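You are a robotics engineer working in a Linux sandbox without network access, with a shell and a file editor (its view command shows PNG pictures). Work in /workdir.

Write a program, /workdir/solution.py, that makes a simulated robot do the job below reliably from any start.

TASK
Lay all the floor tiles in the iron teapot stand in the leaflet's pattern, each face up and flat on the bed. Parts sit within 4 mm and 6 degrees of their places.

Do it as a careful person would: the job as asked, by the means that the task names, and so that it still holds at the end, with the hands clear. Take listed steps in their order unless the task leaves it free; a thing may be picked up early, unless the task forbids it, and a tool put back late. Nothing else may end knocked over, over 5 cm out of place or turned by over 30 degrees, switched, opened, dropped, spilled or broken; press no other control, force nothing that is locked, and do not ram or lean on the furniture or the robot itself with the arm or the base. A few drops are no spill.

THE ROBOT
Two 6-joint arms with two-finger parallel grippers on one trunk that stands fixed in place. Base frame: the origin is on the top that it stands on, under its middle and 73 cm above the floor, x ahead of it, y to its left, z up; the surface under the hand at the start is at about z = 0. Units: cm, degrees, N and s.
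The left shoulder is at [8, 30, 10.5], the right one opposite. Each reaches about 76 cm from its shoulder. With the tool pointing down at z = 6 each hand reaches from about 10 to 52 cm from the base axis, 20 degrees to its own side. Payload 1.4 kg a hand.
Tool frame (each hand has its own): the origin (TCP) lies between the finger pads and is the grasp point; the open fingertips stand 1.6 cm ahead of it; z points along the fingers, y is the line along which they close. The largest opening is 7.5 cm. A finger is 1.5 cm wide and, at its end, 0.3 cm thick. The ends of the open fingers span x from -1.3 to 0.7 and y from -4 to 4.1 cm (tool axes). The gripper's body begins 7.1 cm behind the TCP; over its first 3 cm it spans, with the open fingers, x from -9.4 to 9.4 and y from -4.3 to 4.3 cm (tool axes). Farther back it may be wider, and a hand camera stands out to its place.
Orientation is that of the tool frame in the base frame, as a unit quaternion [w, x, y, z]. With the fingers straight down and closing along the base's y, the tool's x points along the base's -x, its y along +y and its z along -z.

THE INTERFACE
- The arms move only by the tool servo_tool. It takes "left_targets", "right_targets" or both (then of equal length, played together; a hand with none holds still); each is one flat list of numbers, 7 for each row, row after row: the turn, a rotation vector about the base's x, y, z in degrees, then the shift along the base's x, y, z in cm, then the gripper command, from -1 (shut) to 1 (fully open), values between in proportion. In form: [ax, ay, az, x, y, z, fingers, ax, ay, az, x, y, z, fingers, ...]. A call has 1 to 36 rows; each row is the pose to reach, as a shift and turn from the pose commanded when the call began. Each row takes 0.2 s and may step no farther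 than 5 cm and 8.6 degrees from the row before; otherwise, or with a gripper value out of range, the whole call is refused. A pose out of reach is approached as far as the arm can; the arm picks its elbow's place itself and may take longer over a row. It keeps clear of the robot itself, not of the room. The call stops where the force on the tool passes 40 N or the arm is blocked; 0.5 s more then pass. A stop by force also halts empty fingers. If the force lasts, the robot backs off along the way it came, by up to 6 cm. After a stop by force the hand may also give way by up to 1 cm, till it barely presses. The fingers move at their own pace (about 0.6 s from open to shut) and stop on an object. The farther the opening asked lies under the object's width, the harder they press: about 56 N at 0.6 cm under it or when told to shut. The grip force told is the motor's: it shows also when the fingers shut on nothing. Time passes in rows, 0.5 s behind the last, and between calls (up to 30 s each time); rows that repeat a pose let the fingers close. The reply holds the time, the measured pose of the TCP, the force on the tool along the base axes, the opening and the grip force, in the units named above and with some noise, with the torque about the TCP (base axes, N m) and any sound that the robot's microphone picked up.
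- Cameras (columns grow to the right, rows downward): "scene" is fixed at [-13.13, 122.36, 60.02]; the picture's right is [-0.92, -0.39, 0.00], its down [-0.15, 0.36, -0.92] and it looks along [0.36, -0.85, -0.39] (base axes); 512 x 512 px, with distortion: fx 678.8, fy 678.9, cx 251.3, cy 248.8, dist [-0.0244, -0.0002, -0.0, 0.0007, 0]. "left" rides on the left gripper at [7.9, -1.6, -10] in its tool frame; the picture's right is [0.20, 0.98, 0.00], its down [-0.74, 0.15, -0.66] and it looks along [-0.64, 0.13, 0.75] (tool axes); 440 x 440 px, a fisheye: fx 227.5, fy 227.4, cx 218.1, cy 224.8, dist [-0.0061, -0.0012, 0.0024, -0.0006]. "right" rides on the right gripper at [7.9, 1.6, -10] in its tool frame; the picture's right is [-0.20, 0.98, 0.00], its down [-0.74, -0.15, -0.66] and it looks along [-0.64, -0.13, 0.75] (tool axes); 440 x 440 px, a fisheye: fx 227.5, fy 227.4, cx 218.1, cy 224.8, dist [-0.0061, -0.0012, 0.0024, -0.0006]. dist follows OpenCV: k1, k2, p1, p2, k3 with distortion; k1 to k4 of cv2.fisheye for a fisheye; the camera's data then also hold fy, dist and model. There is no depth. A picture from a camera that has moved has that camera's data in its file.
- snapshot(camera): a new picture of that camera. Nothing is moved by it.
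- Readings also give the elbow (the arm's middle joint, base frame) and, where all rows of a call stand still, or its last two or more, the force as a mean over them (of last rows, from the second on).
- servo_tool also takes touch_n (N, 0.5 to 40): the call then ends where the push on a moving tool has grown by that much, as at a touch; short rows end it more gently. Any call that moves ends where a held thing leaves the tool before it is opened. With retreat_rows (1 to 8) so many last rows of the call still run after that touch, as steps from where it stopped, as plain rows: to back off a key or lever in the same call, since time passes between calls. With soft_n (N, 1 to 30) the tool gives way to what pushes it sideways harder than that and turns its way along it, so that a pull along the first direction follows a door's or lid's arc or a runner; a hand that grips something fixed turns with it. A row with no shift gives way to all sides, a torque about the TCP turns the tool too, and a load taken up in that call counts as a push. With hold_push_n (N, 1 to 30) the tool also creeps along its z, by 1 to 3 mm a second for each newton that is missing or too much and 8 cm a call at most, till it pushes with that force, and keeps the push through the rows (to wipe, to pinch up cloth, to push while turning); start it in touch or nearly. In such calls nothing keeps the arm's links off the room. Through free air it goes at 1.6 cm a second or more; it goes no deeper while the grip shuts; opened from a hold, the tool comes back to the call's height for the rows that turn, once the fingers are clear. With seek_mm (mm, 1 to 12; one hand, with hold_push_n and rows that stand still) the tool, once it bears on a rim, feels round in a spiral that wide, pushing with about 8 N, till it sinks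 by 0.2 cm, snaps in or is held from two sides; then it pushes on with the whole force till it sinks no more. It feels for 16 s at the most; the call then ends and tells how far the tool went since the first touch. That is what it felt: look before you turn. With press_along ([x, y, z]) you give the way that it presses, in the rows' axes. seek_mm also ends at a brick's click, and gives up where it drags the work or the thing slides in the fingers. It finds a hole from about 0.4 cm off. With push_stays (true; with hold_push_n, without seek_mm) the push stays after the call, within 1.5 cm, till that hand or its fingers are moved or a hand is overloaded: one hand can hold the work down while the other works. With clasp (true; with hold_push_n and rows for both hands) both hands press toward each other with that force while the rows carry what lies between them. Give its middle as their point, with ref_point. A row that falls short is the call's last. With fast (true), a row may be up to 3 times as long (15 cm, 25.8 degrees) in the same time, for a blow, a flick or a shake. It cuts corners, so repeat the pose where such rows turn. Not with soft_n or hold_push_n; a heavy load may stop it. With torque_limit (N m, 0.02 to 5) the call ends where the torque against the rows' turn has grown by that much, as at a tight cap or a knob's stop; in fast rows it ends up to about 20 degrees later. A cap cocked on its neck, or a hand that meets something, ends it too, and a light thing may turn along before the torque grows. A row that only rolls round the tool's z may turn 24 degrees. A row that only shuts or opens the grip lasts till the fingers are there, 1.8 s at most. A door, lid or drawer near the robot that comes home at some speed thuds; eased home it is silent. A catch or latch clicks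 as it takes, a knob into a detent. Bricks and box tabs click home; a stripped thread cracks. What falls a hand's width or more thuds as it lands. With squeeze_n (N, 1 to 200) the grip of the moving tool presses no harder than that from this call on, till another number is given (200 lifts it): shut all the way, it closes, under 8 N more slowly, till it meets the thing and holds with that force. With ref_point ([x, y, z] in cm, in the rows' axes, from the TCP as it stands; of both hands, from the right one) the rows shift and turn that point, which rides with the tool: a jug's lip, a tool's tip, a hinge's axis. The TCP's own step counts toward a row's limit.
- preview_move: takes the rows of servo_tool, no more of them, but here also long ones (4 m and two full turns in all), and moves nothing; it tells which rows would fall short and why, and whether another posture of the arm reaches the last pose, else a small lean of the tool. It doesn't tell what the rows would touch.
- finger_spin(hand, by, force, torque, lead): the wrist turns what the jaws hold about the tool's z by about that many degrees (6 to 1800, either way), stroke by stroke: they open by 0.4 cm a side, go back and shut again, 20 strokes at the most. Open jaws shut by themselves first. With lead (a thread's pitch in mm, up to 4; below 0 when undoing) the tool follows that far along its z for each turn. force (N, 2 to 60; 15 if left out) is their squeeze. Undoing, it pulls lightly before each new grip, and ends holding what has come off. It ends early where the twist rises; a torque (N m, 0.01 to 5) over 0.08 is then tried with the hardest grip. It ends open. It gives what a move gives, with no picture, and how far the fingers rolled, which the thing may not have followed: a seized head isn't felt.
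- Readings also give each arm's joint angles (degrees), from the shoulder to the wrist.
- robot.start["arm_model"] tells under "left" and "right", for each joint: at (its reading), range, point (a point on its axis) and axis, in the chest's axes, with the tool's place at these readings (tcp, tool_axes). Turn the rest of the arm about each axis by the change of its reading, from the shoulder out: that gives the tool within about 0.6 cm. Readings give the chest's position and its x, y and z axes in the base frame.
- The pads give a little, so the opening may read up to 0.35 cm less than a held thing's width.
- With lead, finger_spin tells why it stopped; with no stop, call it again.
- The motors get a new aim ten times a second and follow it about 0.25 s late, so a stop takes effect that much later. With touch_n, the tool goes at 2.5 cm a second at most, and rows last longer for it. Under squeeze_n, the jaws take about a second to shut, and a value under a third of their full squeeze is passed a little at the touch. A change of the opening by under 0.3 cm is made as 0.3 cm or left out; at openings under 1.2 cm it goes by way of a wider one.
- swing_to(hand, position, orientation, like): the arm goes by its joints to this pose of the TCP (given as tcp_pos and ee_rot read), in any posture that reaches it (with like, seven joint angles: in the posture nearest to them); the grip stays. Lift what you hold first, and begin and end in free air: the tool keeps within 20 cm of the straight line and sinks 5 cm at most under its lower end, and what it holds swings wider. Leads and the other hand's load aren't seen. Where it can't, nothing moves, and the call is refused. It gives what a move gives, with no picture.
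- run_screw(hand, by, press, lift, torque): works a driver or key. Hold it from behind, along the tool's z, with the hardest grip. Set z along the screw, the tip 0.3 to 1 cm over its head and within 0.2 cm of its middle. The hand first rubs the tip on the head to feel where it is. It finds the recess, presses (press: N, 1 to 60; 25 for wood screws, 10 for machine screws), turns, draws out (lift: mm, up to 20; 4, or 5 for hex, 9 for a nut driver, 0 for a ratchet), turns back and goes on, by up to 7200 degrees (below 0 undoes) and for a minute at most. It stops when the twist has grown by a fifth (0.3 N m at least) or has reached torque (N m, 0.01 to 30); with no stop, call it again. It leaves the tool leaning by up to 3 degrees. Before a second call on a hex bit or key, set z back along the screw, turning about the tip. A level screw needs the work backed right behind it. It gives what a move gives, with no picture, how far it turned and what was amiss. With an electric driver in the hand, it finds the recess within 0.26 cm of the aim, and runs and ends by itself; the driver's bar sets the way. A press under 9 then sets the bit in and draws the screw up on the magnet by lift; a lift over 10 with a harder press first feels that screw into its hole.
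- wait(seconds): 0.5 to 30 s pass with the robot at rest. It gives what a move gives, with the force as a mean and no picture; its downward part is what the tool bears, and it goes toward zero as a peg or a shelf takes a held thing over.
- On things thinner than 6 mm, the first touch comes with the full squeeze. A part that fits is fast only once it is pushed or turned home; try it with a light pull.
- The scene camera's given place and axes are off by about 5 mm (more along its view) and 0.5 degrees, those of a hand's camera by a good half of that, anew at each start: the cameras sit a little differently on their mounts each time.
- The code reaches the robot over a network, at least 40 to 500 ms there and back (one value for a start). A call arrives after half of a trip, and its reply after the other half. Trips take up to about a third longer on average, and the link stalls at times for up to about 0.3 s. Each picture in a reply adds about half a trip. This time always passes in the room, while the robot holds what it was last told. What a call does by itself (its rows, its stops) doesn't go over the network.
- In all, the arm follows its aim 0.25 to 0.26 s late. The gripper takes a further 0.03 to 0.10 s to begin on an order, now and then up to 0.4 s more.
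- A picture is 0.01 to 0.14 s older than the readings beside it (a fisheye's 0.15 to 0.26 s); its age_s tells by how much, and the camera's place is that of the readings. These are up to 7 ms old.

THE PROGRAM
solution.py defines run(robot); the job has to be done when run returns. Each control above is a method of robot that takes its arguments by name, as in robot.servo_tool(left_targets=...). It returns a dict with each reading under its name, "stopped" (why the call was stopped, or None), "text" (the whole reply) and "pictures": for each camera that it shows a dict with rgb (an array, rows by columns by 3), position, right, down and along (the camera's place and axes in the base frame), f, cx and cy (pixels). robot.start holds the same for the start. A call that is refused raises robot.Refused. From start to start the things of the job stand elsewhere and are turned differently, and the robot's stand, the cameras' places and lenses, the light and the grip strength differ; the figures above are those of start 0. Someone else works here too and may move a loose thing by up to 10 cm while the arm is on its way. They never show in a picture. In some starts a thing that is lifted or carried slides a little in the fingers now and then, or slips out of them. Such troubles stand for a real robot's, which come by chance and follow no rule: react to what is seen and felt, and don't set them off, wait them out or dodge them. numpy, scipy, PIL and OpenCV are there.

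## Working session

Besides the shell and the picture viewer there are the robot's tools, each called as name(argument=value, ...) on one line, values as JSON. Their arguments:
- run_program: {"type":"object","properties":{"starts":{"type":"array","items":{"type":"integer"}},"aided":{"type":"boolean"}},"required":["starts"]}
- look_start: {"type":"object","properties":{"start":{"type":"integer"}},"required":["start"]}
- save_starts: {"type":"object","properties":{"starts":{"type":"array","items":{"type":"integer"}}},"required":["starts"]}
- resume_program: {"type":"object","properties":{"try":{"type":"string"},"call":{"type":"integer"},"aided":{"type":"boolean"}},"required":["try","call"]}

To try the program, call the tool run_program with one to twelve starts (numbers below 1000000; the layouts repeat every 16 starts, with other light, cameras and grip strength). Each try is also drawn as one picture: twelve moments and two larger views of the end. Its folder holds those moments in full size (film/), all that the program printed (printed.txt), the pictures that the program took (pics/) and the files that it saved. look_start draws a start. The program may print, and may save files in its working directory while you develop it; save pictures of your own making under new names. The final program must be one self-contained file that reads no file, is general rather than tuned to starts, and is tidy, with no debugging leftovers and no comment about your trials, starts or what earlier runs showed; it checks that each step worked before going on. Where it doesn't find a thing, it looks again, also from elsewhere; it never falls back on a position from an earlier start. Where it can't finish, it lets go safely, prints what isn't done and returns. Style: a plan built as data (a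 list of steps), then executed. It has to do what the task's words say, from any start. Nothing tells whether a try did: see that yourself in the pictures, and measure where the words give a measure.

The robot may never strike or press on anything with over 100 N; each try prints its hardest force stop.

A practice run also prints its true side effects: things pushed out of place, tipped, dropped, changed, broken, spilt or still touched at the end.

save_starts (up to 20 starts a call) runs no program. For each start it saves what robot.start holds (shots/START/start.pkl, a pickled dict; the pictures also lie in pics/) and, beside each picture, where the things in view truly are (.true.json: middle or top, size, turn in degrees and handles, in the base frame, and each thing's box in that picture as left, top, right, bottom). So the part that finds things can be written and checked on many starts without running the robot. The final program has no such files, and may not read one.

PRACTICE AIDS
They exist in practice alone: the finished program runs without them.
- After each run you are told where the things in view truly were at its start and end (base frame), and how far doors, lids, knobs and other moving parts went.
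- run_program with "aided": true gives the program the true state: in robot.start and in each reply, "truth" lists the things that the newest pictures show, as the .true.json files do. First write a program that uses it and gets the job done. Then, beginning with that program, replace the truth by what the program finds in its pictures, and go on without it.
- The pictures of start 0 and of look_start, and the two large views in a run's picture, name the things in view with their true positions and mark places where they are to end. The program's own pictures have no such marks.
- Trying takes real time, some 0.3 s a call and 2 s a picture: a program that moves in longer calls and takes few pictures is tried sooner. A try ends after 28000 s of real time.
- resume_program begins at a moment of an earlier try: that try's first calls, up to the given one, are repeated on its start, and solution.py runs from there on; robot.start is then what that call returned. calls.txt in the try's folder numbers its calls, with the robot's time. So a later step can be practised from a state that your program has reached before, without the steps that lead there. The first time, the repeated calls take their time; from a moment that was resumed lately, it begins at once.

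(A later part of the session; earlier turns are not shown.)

View /workdir/v/a.png

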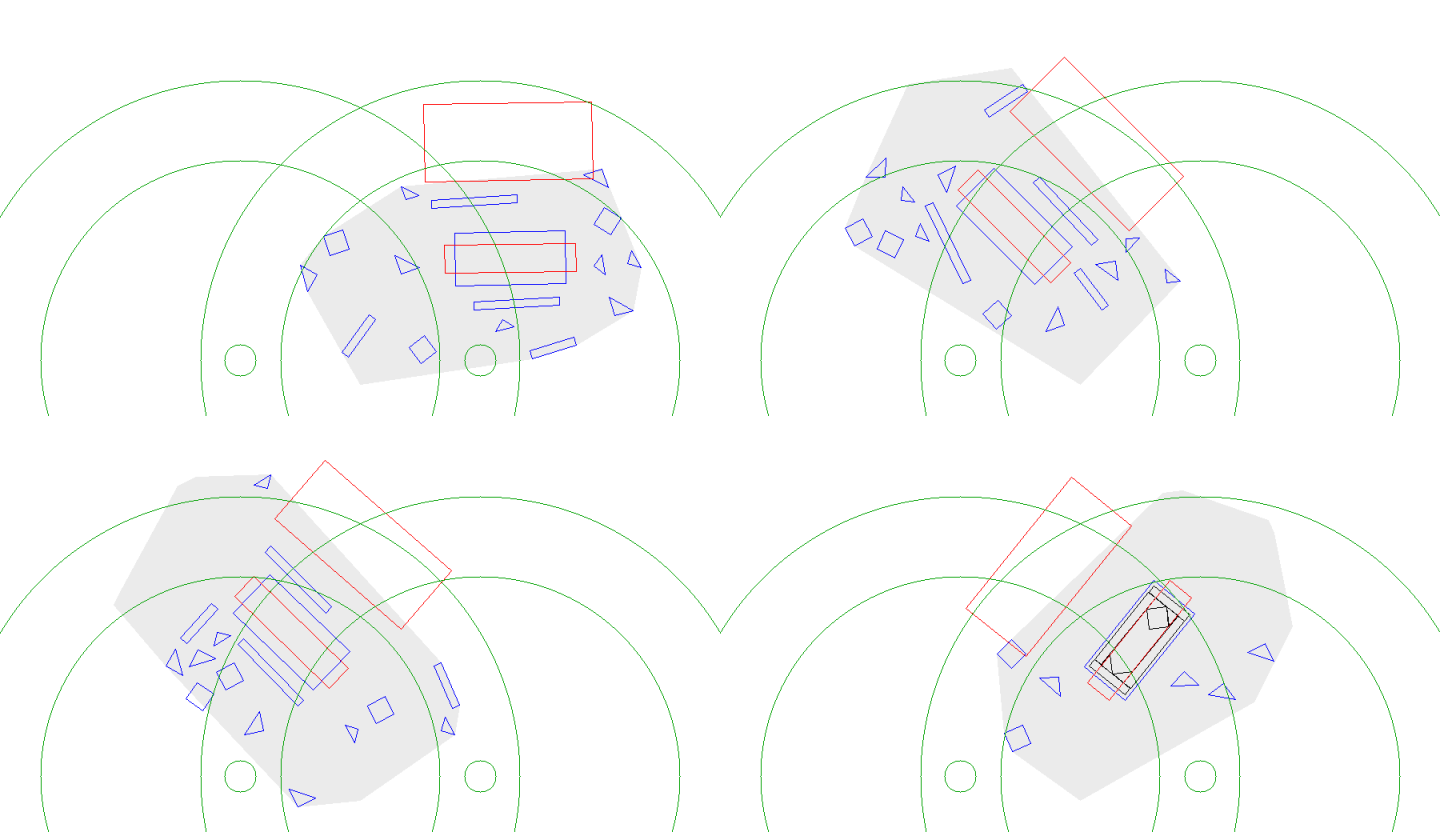

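```bash
cd /workdir && wc -l src/*.py && cat build.sh && cat src/00* src/10_geometry.py src/20_things.py 2>/dev/null
```

```text
  140 src/10_geometry.py
  106 src/20_things.py
  143 src/30_arm.py
  235 src/40_vision.py
  355 src/50_world.py
  181 src/60_motion.py
  200 src/70_choices.py
  280 src/80_skills.py
   38 src/90_plan.py
 1678 total
#!/bin/bash
# ./build.sh [dev files...]: sol.py = program only; solution.py = program + dev files
cd /workdir; cat src/*.py > sol.py; cat sol.py "$@" > solution.py; python -m py_compile solution.py
"""Lays the fifteen floor tiles in the iron teapot stand, in the leaflet's pattern and order.

The hands first look over the table. Every picture is matched with models of the tiles and the
stand, and one Kalman filter keeps both their places and the errors of the arms. Tiles out of
reach are fetched. Each tile is then pinched by its upper edge, measured in the fingers, lowered
into its place and checked there.

Lengths are in cm, angles in radians, poses are 4 x 4 matrices.
"""
from collections import Counter
from dataclasses import dataclass, replace
from itertools import product

import cv2
import numpy as np
from numpy.linalg import inv, norm, solve
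from scipy import ndimage
from scipy.optimize import minimize
from scipy.spatial import ConvexHull
from scipy.spatial.transform import Rotation

# ------------------------------------------------------------------------------------ geometry

DEG = np.pi / 180
X, Y, Z = np.eye(3)


def pose(rotation, position):
    result = np.eye(4)
    result[:3, :3], result[:3, 3] = rotation, position
    return result


def shift(vector):
    return pose(np.eye(3), vector)


def turn(vector):
    return pose(cv2.Rodrigues(np.array(vector, float))[0], 0)


def twist(six):
    """The pose made of a shift and a rotation vector."""
    return shift(six[:3]) @ turn(six[3:])


def untwist(frame):
    return np.concatenate([frame[:3, 3], Rotation.from_matrix(frame[:3, :3]).as_rotvec()])


def level(x, y, yaw, z=0.0):
    return shift([x, y, z]) @ turn(yaw * Z)


def flatten(frame):
    """x, y and yaw of a pose that is about level."""
    yaw = np.arctan2(frame[1, 0] - frame[0, 1], frame[0, 0] + frame[1, 1])
    return np.array([frame[0, 3], frame[1, 3], yaw])


def tilt_of(frame):
    return np.arccos(np.clip(frame[2, 2], -1, 1))


def apply(frame, points):
    return points @ frame[:3, :3].T + frame[:3, 3]


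def unit(vectors):
    return vectors / (norm(vectors, axis=-1, keepdims=True) + 1e-12)


def wrap(angle, period=2 * np.pi):
    return (angle + period / 2) % period - period / 2


def bearing(vector):
    return np.arctan2(vector[1], vector[0])


def apart(a, b):
    """The distance between two poses as seen from above."""
    return norm(a[:2, 3] - b[:2, 3])


def slope(function, size, step=1e-4):
    """The Jacobian of a function at zero."""
    base = function(np.zeros(size))
    return np.array([function(step * e) - base for e in np.eye(size)]).T / step


def rectangle(length, width):
    return np.array([[-1, -1], [1, -1], [1, 1], [-1, 1]]) * [length / 2, width / 2]


def triangle(base):
    return np.array([[-2, -1], [2, -1], [0, 1]]) * base / 4


def raised(outline, *heights):
    return np.vstack([np.c_[outline, np.full(len(outline), z)] for z in heights])


def placed(outline, frame):
    """An outline as seen from above when it lies at the frame."""
    return apply(frame, raised(outline, 0))[:, :2]


def sides(outline):
    """The ends and the outward normal of each side of an outline."""
    for a, b in zip(outline, np.roll(outline, -1, 0)):
        yield a, b, np.cross(unit(np.r_[b - a, 0]), Z)


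def faces(corners):
    """The planes that bound the convex solid with these corners."""
    return np.unique(ConvexHull(corners).equations.round(5), axis=0)


def outside(planes, points):
    """How far, at least, each point lies outside a convex solid."""
    return (points @ planes[:, :-1].T + planes[:, -1]).max(-1)


def gap(first, second):
    """How far, at least, two convex outlines are apart; below zero where they overlap."""
    def beyond(a, b):
        normals = unit(np.roll(a, -1, 0) - a) @ [[0, -1], [1, 0]]
        return ((b @ normals.T).min(0) - (a * normals).sum(1)).max()
    return max(beyond(first, second), beyond(second, first))


def hides(planes, eye, points, margin):
    """Which of the points a convex solid, grown by the margin, hides from the eye."""
    rate = (points - eye) @ planes[:, :3].T + 1e-9
    when = (margin - planes[:, :3] @ eye - planes[:, 3]) / rate
    enters = np.where(rate < 0, when, 0).max(1, initial=0)
    return enters < np.where(rate > 0, when, 1).min(1, initial=0.997)



# ------------------------------------------------------------------------------------ the things

THICK, BED, RIM = 1.2, 1.42, 2.1
STAND_OUTSIDE, STAND_INSIDE = rectangle(27.65, 13.25), rectangle(26.1, 11.7)
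HANDLES = rectangle(32.9, 7.0)
TABLE, GREEN, WARM, LIGHT, DARK, BLUE, OTHER = range(7)  # what a pixel's colour looks like


class Edges:
    """Points along a thing's edges, with the normals of the two faces that meet there."""

    def __init__(self, lines):
        rows = [(a + at * unit(b - a), unit(b - a), first, second, weight, number)
                for number, (a, b, first, second, weight) in enumerate(lines)
                for at in np.linspace(0.25, norm(b - a) - 0.25, int(6 + 1.5 * norm(b - a)))]
        self.points, self.along, self.first, self.second, self.weight, self.line = map(
            np.array, zip(*rows))
        self.column = np.unique(self.points[:, :2].round(3), axis=0, return_inverse=True)[1].ravel()


def wall_edges(outline, low, high, low_weight):
    for a, b, normal in sides(outline):
        yield np.r_[a, high], np.r_[b, high], Z, normal, 1.0
        yield np.r_[a, low], np.r_[b, low], normal, normal, low_weight


@dataclass(eq=False)
class Kind:
    """A kind of thing. Its tone is its brightness, warmth and greenness beside the table."""
    name: str
    outline: np.ndarray
    period: float
    colour: int
    tone: tuple
    height: float = THICK
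    edges: Edges = None

    def __post_init__(self):
        self.radius = norm(self.outline, axis=1).max()
        self.corners = raised(self.outline, 0, self.height)
        self.solid = faces(self.corners)
        self.edges = self.edges or Edges(wall_edges(self.outline, 0.05, self.height - 0.03, 0.5))
        self.border = self.edges.points[self.edges.weight == 1]
        self.ring = np.vstack([np.linspace([*a, 0], [*b, 0], int(norm(b - a)) + 3) + 1.5 * normal
                               for a, b, normal in sides(self.outline)])
        grid = np.mgrid[-1:1:12j, -1:1:12j].reshape(2, -1).T * self.outline.max(0)
        self.top = raised(grid[outside(faces(self.outline), grid) < -0.25], self.height)

    def turned_like(self, frame, other):
        """Of the poses that look the same as the frame, the one nearest to the other."""
        yaw = flatten(inv(frame) @ other)[2]
        return frame @ level(0, 0, yaw - wrap(yaw, self.period))


STAND = Kind("stand", STAND_OUTSIDE, np.pi, GREEN, (-0.08, -0.02, 0.12), RIM,
             Edges([*wall_edges(STAND_OUTSIDE, 0.95, 2.06, 0.2),
                    *wall_edges(STAND_INSIDE[::-1], BED, 2.06, 0.2)]))
LONG = Kind("long border", rectangle(21.5, 2.1), np.pi, WARM, (-0.43, 0.49, -0.09))
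SHORT = Kind("short border", rectangle(11.5, 2.1), np.pi, WARM, (0.17, 0.6, 0.12))
SMALL = Kind("small triangle", triangle(4.9), 2 * np.pi, LIGHT, (0.39, 0.11, 0.02))
LARGE = Kind("large triangle", triangle(6.9), 2 * np.pi, DARK, (-0.68, 0.0, -0.04))
RED_FLOWER = Kind("red flower", rectangle(4.98, 4.98), np.pi / 2, WARM, (-0.12, 0.78, -0.06))
BLUE_FLOWER = Kind("blue flower", rectangle(4.98, 4.98), np.pi / 2, BLUE, (0.05, -0.25, 0.0))
TILES = (LONG, SHORT, SMALL, RED_FLOWER, LARGE, BLUE_FLOWER)
RIM_PARTS = [np.array([a, b, d, c])
             for (a, b, _), (c, d, _) in zip(sides(STAND_OUTSIDE), sides(STAND_INSIDE))]
STAND_PARTS = [faces(raised(part, 0.95, 2.0)) for part in RIM_PARTS]

# The leaflet leans back from its front edge, which is its x axis. The wall is behind its foot.
LEAFLET = np.array([[x, y, z] for x in (-21, 21) for y, z in [(0, 0), (15.3, 26.5), (19.3, 0)]])
LEAFLET_PICTURES = np.array(list(product((-13.2, 0, 13.3), (0.16, 0.44, 0.73))))


# Triangles are slid outward against the borders, by this much, to make room for the flowers.
PACKING = {SMALL: (0.2, 0.2), LARGE: (0.03, 0.2)}


@dataclass(eq=False)
class Slot:
    """A tile's place in the stand."""
    kind: Kind
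    x: float
    y: float
    degrees: float

    def __post_init__(self):
        self.pose = level(self.x, self.y, self.degrees * DEG, BED)
        self.outward = np.sign([self.x, self.y])
        self.mouth = RIM if self.kind in (LONG, SHORT) else BED + THICK  # the top of its surround

    def __str__(self):
        return f"{self.kind.name} at ({self.x}, {self.y})"


PATTERN = [
    Slot(LONG, 0, 4.7, 0), Slot(LONG, 0, -4.7, 0),
    Slot(SHORT, 11.9, 0, 90), Slot(SHORT, -11.9, 0, 90),
    Slot(SMALL, 9.885, 2.685, -45), Slot(SMALL, 9.885, -2.685, -135),
    Slot(SMALL, -9.885, 2.685, 45), Slot(SMALL, -9.885, -2.685, 135),
    Slot(RED_FLOWER, 7.2, 0, 45), Slot(RED_FLOWER, -7.2, 0, 45),
    Slot(LARGE, 3.6, 1.82, 180), Slot(LARGE, 3.6, -1.82, 0),
    Slot(LARGE, -3.6, 1.82, 180), Slot(LARGE, -3.6, -1.82, 0),
    Slot(BLUE_FLOWER, 0, 0, 45),
]
```

```bash
cd /workdir && cat src/30_arm.py src/40_vision.py
```

```text
# ------------------------------------------------------------------------------------ the arms

# The hand's frame lies between the fingertips. With the fingers down its z is up and its x points
# away from the camera; the fingers close along its y.
TCP_TO_HAND = shift([0.12, 0, 1.23]) @ turn(np.pi * Y)
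WRIST_TO_HAND = shift([4.4, 0, 16.6]) @ TCP_TO_HAND
SHOULDER_OUT, UPPER_ARM, FOREARM, FOREARM_BEND, WRIST = 2.0, 26.4, 25.224, 13.76 * DEG, 7.41
JOINT_LOW = np.array([-145, -85, 24, -86, 5, -115]) * DEG
JOINT_HIGH = np.array([170, 115, 170, 86, 175, 115]) * DEG
SHOULDER, SIDEWAYS = np.eye(6)[1], np.eye(6)[[0, 3]]  # the joints that make the last small moves
OPEN = 7.5
# Cuts through a finger: height, least and greatest x, inner and outer y beyond half the opening.
FINGER = [(0.0, -0.59, 0.59, -0.05, 0.19), (2.7, -0.65, 2.91, 0.04, 0.64),
          (6.77, -0.63, 6.41, 0.18, 2.35), (8.5, -0.73, 6.6, 0.18, 2.35)]


class Trouble(Exception):
    """A step did not go as planned."""


def finger_cuts(opening, side):
    return np.array([[[x, side * (y + opening / 2), z] for x, y in product((x0, x1), (y0, y1))]
                     for z, x0, x1, y0, y1 in FINGER])


def loads(q):
    """The pull of the arm's own weight on each joint, roughly."""
    upper, fore, tool = np.sin(np.cumsum(q[1:4]) - [0, FOREARM_BEND, 0])
    return np.array([0, upper + 0.8 * fore + 0.2 * tool, fore + 0.3 * tool, tool, np.cos(q[4]), q[5]])


def stiction(q):
    """How far each joint's friction lets it trail its aim."""
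    return ([0.35, 0.2, 0.2, 0.55, 0.55, 0.75] + abs(loads(q)) * [0, 0.85, 0.63, 0.9, 0, 0]) * DEG


class Arm:
    """One arm as its motors know it: kinematics, readings and the pose last commanded."""

    def __init__(self, robot, name, side):
        self.robot, self.name, self.side = robot, name, side
        self.base = np.array([6.0, 30.0 * side, 10.49])
        self.read(robot.start)
        self.aim = self.hand(self.joints)
        self.grip, self.parked = OPEN, self.posture(-60 * DEG, 17, 12)
        picture = robot.start["pictures"][name]
        axes = Rotation.from_matrix(np.array([picture[axis] for axis in ("right", "down", "along")]).T)
        self.mount = inv(self.aim) @ pose(axes.as_matrix(), picture["position"])

    def links(self, q):
        """The frames of the shoulder, the elbow, the two wrist joints and the hand."""
        shoulder = (shift(self.base) @ turn(-self.side * q[0] * Z) @ shift(SHOULDER_OUT * X)
                    @ turn(q[1] * Y))
        elbow = shoulder @ shift(UPPER_ARM * Z) @ turn((q[2] - FOREARM_BEND) * Y)
        pitch = elbow @ shift(FOREARM * Z) @ turn((q[3] + FOREARM_BEND) * Y)
        wrist = pitch @ shift(WRIST * Z)
        hand = (wrist @ turn(self.side * (np.pi / 2 - q[4]) * X) @ turn(-self.side * q[5] * Z)
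                @ WRIST_TO_HAND)
        return np.array([shoulder, elbow, pitch, wrist, hand])

    def hand(self, q):
        return self.links(q)[-1]

    def solve(self, hand):
        """The joint angles for a pose of the hand; NaN where it is out of reach."""
        wrist = hand @ inv(WRIST_TO_HAND)
        x, y, z = wrist[:3, 3] - self.base
        heading = np.arctan2(y, x)
        local = turn(-heading * Z) @ wrist
        pitch = np.arctan2(local[0, 2], local[2, 2]) % (2 * np.pi)
        out, up = np.hypot(x, y) - SHOULDER_OUT - WRIST * np.sin(pitch), z - WRIST * np.cos(pitch)
        cosine = (out ** 2 + up ** 2 - UPPER_ARM ** 2 - FOREARM ** 2) / (2 * UPPER_ARM * FOREARM)
        if abs(cosine) > 1:
            return np.full(6, np.nan)
        bend = np.arccos(cosine)
        lift = np.arctan2(out, up) - np.arctan2(FOREARM * np.sin(bend), UPPER_ARM + FOREARM * cosine)
        return np.array([-self.side * heading, lift, bend + FOREARM_BEND,
                         pitch - lift - bend - FOREARM_BEND,
                         np.pi / 2 + self.side * np.arcsin(np.clip(local[1, 2], -1, 1)),
                         -self.side * np.arctan2(local[1, 0], local[1, 1])])

    def posture(self, heading, out, up, tilt=0.0, roll=0.0):
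        """Joint angles by the first joint's angle, the wrist's reach and the fingertips' height."""
        hand = level(*self.base[:2], -self.side * heading) @ shift([out, 0, up + 17.83])
        q = self.solve(hand @ turn((np.pi - tilt) * Y) @ WRIST_TO_HAND)
        return np.r_[q[:5], roll]

    def own_room(self, q):
        """How much nearer the camera and the wrist may come to the upper arm."""
        shoulder, _, _, wrist, hand = self.links(q)
        camera = (inv(shoulder) @ hand @ self.mount)[:2, 3]
        return min(norm(camera) - 7.3, apart(wrist, shift(self.base)) + 0.4 * max(hand[2, 3], 6) - 20.4)

    def read(self, reply):
        """Takes the joint angles from a reply, refined by its finer reading of the position."""
        q = np.delete(reply[f"{self.name}_joint angles"], 2) * DEG

        def tcp(change):
            return (self.hand(q + change) @ inv(TCP_TO_HAND))[:3, 3]
        rates = slope(tcp, 6)
        miss = reply[f"{self.name}_tcp_pos"] - tcp(0)
        self.joints = q + rates.T @ solve(rates @ rates.T + 400 * np.eye(3), miss)
        self.opening = reply[f"{self.name}_gripper_width"]

    def commanded(self):
        q = self.solve(self.aim)
        return self.joints if np.isnan(q).any() else q

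    def drive(self):
        """Which way each joint is being driven, from -1 to 1."""
        return np.clip((self.commanded() - self.joints) / stiction(self.joints), -1, 1) ** 3

    def play(self, hands, **options):
        """Plays poses of the hand as rows of servo_tool."""
        for first in range(0, len(hands), 36):
            start, rows = self.aim @ inv(TCP_TO_HAND), []
            for hand in hands[first:first + 36]:
                tcp = hand @ inv(TCP_TO_HAND)
                rows += [*untwist(tcp @ inv(start))[3:] / DEG, *(tcp - start)[:3, 3],
                         2 * self.grip / OPEN - 1]
            targets = {f"{self.name}_targets": [float(value) for value in rows]}
            try:
                reply = self.robot.servo_tool(**targets, **options)
            except self.robot.Refused as refusal:
                raise Trouble(f"the {self.name} arm refused to move: {refusal}") from refusal
            self.read(reply)
            self.aim = hand
            if reply["stopped"] or "out of reach" in reply["text"]:
                self.aim = self.hand(self.joints)
                raise Trouble(f"the {self.name} arm stopped: {reply['stopped'] or 'it fell short'}")

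    def rock(self, q, swings=14, size=1.5):
        """Rocks the joints about q, less and less, so that they don't stick short of it."""
        pattern = stiction(q) * [1, 1, -1, 1, 1, 1]
        ends = [q + pattern * part * (-1) ** n for n, part in enumerate(np.linspace(size, 0.6, swings))]
        self.play([self.hand(end) for end in [q, *np.repeat(ends, 2, axis=0), q]])
        self.aim = self.aim @ twist(0.7 * untwist(inv(self.aim) @ self.hand(self.joints)))

    def set_fingers(self, opening, **options):
        self.grip = float(np.clip(opening, 0, OPEN))
        self.play([self.aim] * 2, **options)



# ------------------------------------------------------------------------------------ pictures

PIXEL_NOISE = 0.35
LENS_CIRCLE, GRIPPER_ROW = 226, 300  # the part of a picture that shows the room
UPPER_ARM_SHELL = faces(raised(rectangle(7, 7.4), -4, UPPER_ARM))
FINGER_EDGES = Edges((cuts[a], cuts[b], Z, Z, 1.0)
                     for cuts in (finger_cuts(OPEN, side).reshape(-1, 3) for side in (1, -1))
                     for a, b in [(0, 2), (1, 5), (2, 6), (5, 9)])


def sample(image, pixels, method=cv2.INTER_NEAREST):
    grid = pixels.reshape(len(pixels), -1, 2).astype(np.float32)
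    return cv2.remap(image, grid, None, method).reshape(pixels.shape[:-1] + image.shape[2:])


def blur(image, sigma):
    return cv2.GaussianBlur(image.astype(np.float32), (0, 0), sigma)


def paint(image, pixels, value, margin=0):
    """Fills the convex hull of the pixels."""
    hull = cv2.convexHull((pixels * 16).astype(np.int32))
    cv2.fillConvexPoly(image, hull, value, shift=4)
    if margin:
        cv2.polylines(image, [hull], True, value, 2 * margin, shift=4)
    return image


class Lens:
    """A hand camera's fisheye."""

    def __init__(self, picture):
        self.focal = np.array([picture["f"], picture["fy"]])
        self.centre = np.array([picture["cx"], picture["cy"]])
        self.bend = np.polynomial.Polynomial([1, *picture["dist"]])
        offsets = np.indices(picture["rgb"].shape[1::-1]).T - self.centre
        angle = radius = norm(offsets / self.focal, axis=2, keepdims=True)
        for _ in range(4):
            angle = radius / self.bend(angle ** 2)
        self.rays = np.dstack([unit(offsets / self.focal) * np.sin(angle), np.cos(angle)])
        self.clear = (norm(offsets, axis=2) < LENS_CIRCLE).astype(np.uint8)
        self.clear[GRIPPER_ROW:] = self.clear[:4] = self.clear[:, :4] = self.clear[:, -4:] = 0

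    def project(self, points):
        angle = np.arctan2(norm(points[..., :2], axis=-1, keepdims=True), points[..., 2:])
        radius = angle * self.bend(np.minimum(angle ** 2, 2))
        return unit(points[..., :2]) * radius * self.focal + self.centre


@dataclass
class Sighting:
    """A thing's pose before the camera, and how the misfit of its edges grows away from it."""
    pose: np.ndarray
    curvature: np.ndarray
    pull: np.ndarray
    support: float
    doubt: float


class View:
    """A picture from a hand, with the arm's readings at that moment."""

    def __init__(self, arm, lens, rgb):
        self.arm, self.joints, self.drive, self.opening = arm, arm.joints, arm.drive(), arm.opening
        self.lens, self.rgb = lens, rgb.astype(np.float32)
        self.grain = np.median(norm(np.diff(self.rgb, axis=1), axis=2)[lens.clear[:, 1:] > 0])
        self.camera = self.clear = self.tone = self.colours = None

    def place(self, camera, mount):
        """Sets the camera's pose, masks the arm and sorts the pixels by colour."""
        self.camera, self.clear = camera, self.lens.clear.copy()
        for side, cut in product((1, -1), range(3)):
            corners = finger_cuts(self.opening, side)[cut:cut + 2].reshape(-1, 3)
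            paint(self.clear, self.lens.project(apply(inv(mount), corners)), 0, 4)
        shoulder, *_, hand = self.arm.links(self.joints)
        eye = inv(shoulder) @ hand @ mount
        ahead = apply(eye, 30 * self.lens.rays.reshape(-1, 3))
        self.clear[hides(UPPER_ARM_SHELL, eye[:3, 3], ahead, 0).reshape(self.clear.shape)] = 0
        red, green, blue = np.moveaxis(np.log(blur(self.rgb, 0.8) + 8), 2, 0)
        tone = np.dstack([(red + green + blue) / 3, red - blue, green - (red + blue) / 2])
        self.tone = tone - self.table_tone(tone)
        bright, warm, green = np.moveaxis(self.tone, 2, 0)
        blue = cv2.morphologyEx(self.clear * (warm < -0.16), cv2.MORPH_CLOSE, np.ones((9, 9)))
        self.colours = np.select(
            [ndimage.binary_fill_holes(blue), warm > 0.24, (green > 0.06) & (bright < 0.15),
             bright > 0.11, bright < -0.42, abs(warm) < 0.12],
            [BLUE, WARM, GREEN, LIGHT, DARK, TABLE], OTHER).astype(np.uint8)

    def table_tone(self, tone):
        """The tone that the bare table has, or would have, at each pixel."""
        coarse, rays = blur(tone, 1.5)[::4, ::4], self.lens.rays[::4, ::4]
        down = np.maximum(-rays @ self.camera[2, :3], 0.01)
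        rough = cv2.morphologyEx(coarse, cv2.MORPH_GRADIENT, np.ones((3, 3))).max(2)
        calm = ((rough < 0.07) & (self.clear[::4, ::4] > 0) & (self.camera[2, 3] / down < 80)
                & (abs(coarse[..., 1]) < 0.45) & (coarse[..., 0] > 4.2))
        areas = (4 / self.lens.focal[0] * self.camera[2, 3]) ** 2 / down ** 3
        patches, count = ndimage.label(calm)
        wide = [patches == n for n in range(1, count + 1) if areas[patches == n].sum() > 50]
        tones = np.array([np.median(coarse[patch], axis=0) for patch in wide]).reshape(-1, 3)
        merits = [np.log(patch.sum()) - 30 * abs(green) - 4 * abs(warm)
                  for patch, (_, warm, green) in zip(wide, tones)]
        if not wide:
            return np.median(coarse[self.clear[::4, ::4] > 0], axis=0)
        main = tones[np.argmax(merits)]
        bare = np.any(np.array(wide)[(abs(tones - main) < [0.3, 0.1, 0.04]).all(1)], axis=0)
        sums = np.dstack([coarse - main, np.ones(bare.shape)]) * bare[..., None]
        sums = blur(sums, 3) + 0.03 * blur(sums, 15)
        return main + cv2.resize(sums[..., :3] / (sums[..., 3:] + 1e-6), tone.shape[1::-1])

    def pixels(self, points):
        return self.lens.project(apply(inv(self.camera), points))

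    def shows(self, points, blockers=()):
        """Which of the points, given before the camera, are in sight."""
        seen = sample(self.clear, self.lens.project(points)) > 0
        for frame, solid, margin in blockers:
            seen &= ~hides(solid, inv(frame)[:3, 3], apply(inv(frame), points), margin)
        return seen

    def trace(self, edges, frame, blockers):
        """The edge points in sight: index, pixel, outward normal and its rate with the pose."""
        eye = unit(inv(frame)[:3, 3] - edges.points)
        facing = np.maximum((eye * edges.first).sum(1), (eye * edges.second).sum(1)) > 0.03
        index = np.flatnonzero(facing & self.shows(apply(frame, edges.points), blockers))
        points = edges.points[index]
        pixels = self.lens.project(apply(frame, points))
        ahead = self.lens.project(apply(frame, points + 0.01 * edges.along[index]))
        normals = unit(ahead - pixels) @ [[0, 1], [-1, 0]]
        rates = slope(lambda six: (self.lens.project(apply(frame @ twist(six), points))
                                   * normals).sum(1), 6)
        return index, pixels, normals, rates

    def contrast(self, pixels, normals, reach, own):
        """The change of colour across each edge point, and whether the thing's own colour ends there."""
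        steps = np.arange(-reach - 1.5, reach + 0.6, 0.5)
        across = pixels[:, None] + steps[:, None] * normals[:, None]
        aside = normals[:, None] @ [[0, 1], [-1, 0]]
        colours = sum(sample(self.rgb, across + n * aside, cv2.INTER_CUBIC) for n in (-1, 0, 1)) / 3
        change = norm(colours[:, 4:] - colours[:, 2:-2], axis=2)
        away = np.nan_to_num(norm(colours - own[:, None], axis=2))
        ends = np.where(away[:, 4:] < away[:, 2:-2], 0.1, 1) / (1 + (away[:, :-4] / (12 + 0.1 * change)) ** 2)
        return steps[3:-1], change, np.maximum(ends, 0.1)

    def doubt(self, edges, frame, spread):
        """By how many pixels the edges may well be off."""
        rates = self.trace(edges, frame, ())[3]
        return np.sqrt(((rates @ spread) * rates).sum(1).max(initial=0))

    def search(self, edges, frame, spread, doubt, blockers, own):
        """Finds the edges from afar, by drawing poses from an ever narrower cloud."""
        index, pixels, normals, rates = self.trace(edges, frame, blockers)
        if doubt < 1 or len(index) < 10:
            return np.zeros(6)
        steps, change, ends = self.contrast(pixels, normals, int(3 * doubt + 2), own(frame, index))
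        sharp = change - ndimage.grey_opening(change, size=(1, 11))
        merit = sharp / (sharp + 7) * (ends if doubt < 4 else 1)
        random, mean, cloud = np.random.default_rng(0), np.zeros(6), spread
        for width in np.geomspace(doubt + 1, 1, 11):
            smooth = ndimage.gaussian_filter1d(merit, width, axis=1)
            tries = random.multivariate_normal(mean, cloud, 800, method="cholesky")
            bins = np.clip(np.rint(2 * (tries @ rates.T - steps[0])).astype(int), 0, len(steps) - 1)
            scores = (smooth[np.arange(len(index)), bins].sum(1)
                      - 0.2 * ((tries @ inv(spread)) * tries).sum(1))
            best = tries[np.argsort(-scores)[:50]]
            mean, cloud = best.mean(0), (best - mean).T @ (best - mean) / 42
        return mean

    def fit(self, edges, start, spread, blockers=(), inset=None, most_doubt=40, faintest=1):
        """Fits a thing's edges to the picture. Its own colour shows at the inset points."""
        def own(frame, index):
            if inset is None:
                return np.full((len(index), 3), np.nan)
            colours = sample(self.rgb, self.lens.project(apply(frame, inset[index])))
            return np.where(edges.weight[index, None] == 1, colours, np.nan)

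        doubt = self.doubt(edges, start, spread)
        if doubt > most_doubt:
            return None
        moved = self.search(edges, start, spread, doubt, blockers, own)
        moved += self.search(edges, start @ twist(moved), spread / 9, doubt / 3, blockers, own)
        for width in (2.0, 1.4, 1.2):
            frame = start @ twist(moved)
            index, pixels, normals, rates = self.trace(edges, frame, blockers)
            if len(index) < 10:
                return None
            offsets, strength, ends = nearest_peaks(*self.contrast(pixels, normals, 4, own(frame, index)), width)
            line = edges.line[index]
            crowd = np.bincount(line, minlength=1)[line]
            worth = edges.weight[index] * ends * strength / (strength + 10) * np.minimum(3 / crowd, 0.5)
            step = np.zeros(6)
            for _ in range(6):
                misfit = offsets - rates @ step
                weighted = rates.T * worth / (PIXEL_NOISE * (1 + (misfit / (0.6 * width)) ** 2)) ** 2
                step = solve(weighted @ rates + inv(spread), weighted @ offsets - solve(spread, moved))
            moved = moved + step
        columns = edges.column[index]
        found = columns[(abs(misfit) < 1) & (strength > 1.5 * self.grain + faintest)]
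        support = np.average(np.isin(columns, found),
                             weights=np.minimum(crowd ** -0.5, 0.35) / np.bincount(columns)[columns])
        return Sighting(frame, weighted @ rates, weighted @ offsets, support, doubt)

    def match(self, kind, votes, floor):
        """The level pose in which a thing of this kind covers the pixels that vote for it most."""
        eye, height = self.camera[:3, 3], floor + kind.height
        rays = self.lens.rays[votes == 1] @ self.camera[:3, :3].T
        middle = eye[:2] + np.median(rays[:, :2] / rays[:, 2:], axis=0) * (height - eye[2])
        cell = kind.radius / 24
        grid = middle + cell * np.mgrid[-64:65, -64:65].T
        votes = sample(np.float32(votes),
                       self.pixels(np.dstack([grid, np.full((129, 129), height)])), cv2.INTER_LINEAR)
        foot = (eye[:2] - middle) * kind.height / (eye[2] - floor) / cell
        found = []
        for yaw in np.linspace(0, kind.period, 36, endpoint=False):
            face, whole = np.zeros((2, 89, 89), np.float32)
            for outline in (kind.outline, HANDLES) if kind is STAND else (kind.outline,):
                top = outline @ level(0, 0, yaw)[:2, :2].T / cell + 44
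                paint(face, top, 1)
                paint(whole, np.vstack([top, top + foot]), 1)
            scores = (cv2.matchTemplate(votes.clip(0), whole + 0.3 * face, cv2.TM_CCORR)
                      + cv2.matchTemplate(votes.clip(None, 0), face + 0.3 * whole, cv2.TM_CCORR))
            _, score, _, (column, row) = cv2.minMaxLoc(scores)
            found.append((score, *grid[row + 44, column + 44], yaw))
        return level(*max(found)[1:], floor)


def nearest_peaks(steps, change, favour, width):
    """For each row, the place, height and favour of a strong peak near its middle."""
    inner, rows = change[:, 1:-1], np.arange(len(change))
    peaks = (inner >= change[:, :-2]) & (inner > change[:, 2:]) & (inner > 3)
    merit = change / (change + 10) * favour * np.exp(-0.5 * (steps / width) ** 2)
    best = (peaks * merit[:, 1:-1]).argmax(1)
    before, peak, after = (change[rows, best + n] * peaks[rows, best] for n in range(3))
    place = steps[best + 1] + 0.25 * (after - before) / (2 * peak - before - after + 1e-6)
    return place, peak, favour[rows, best + 1]
```

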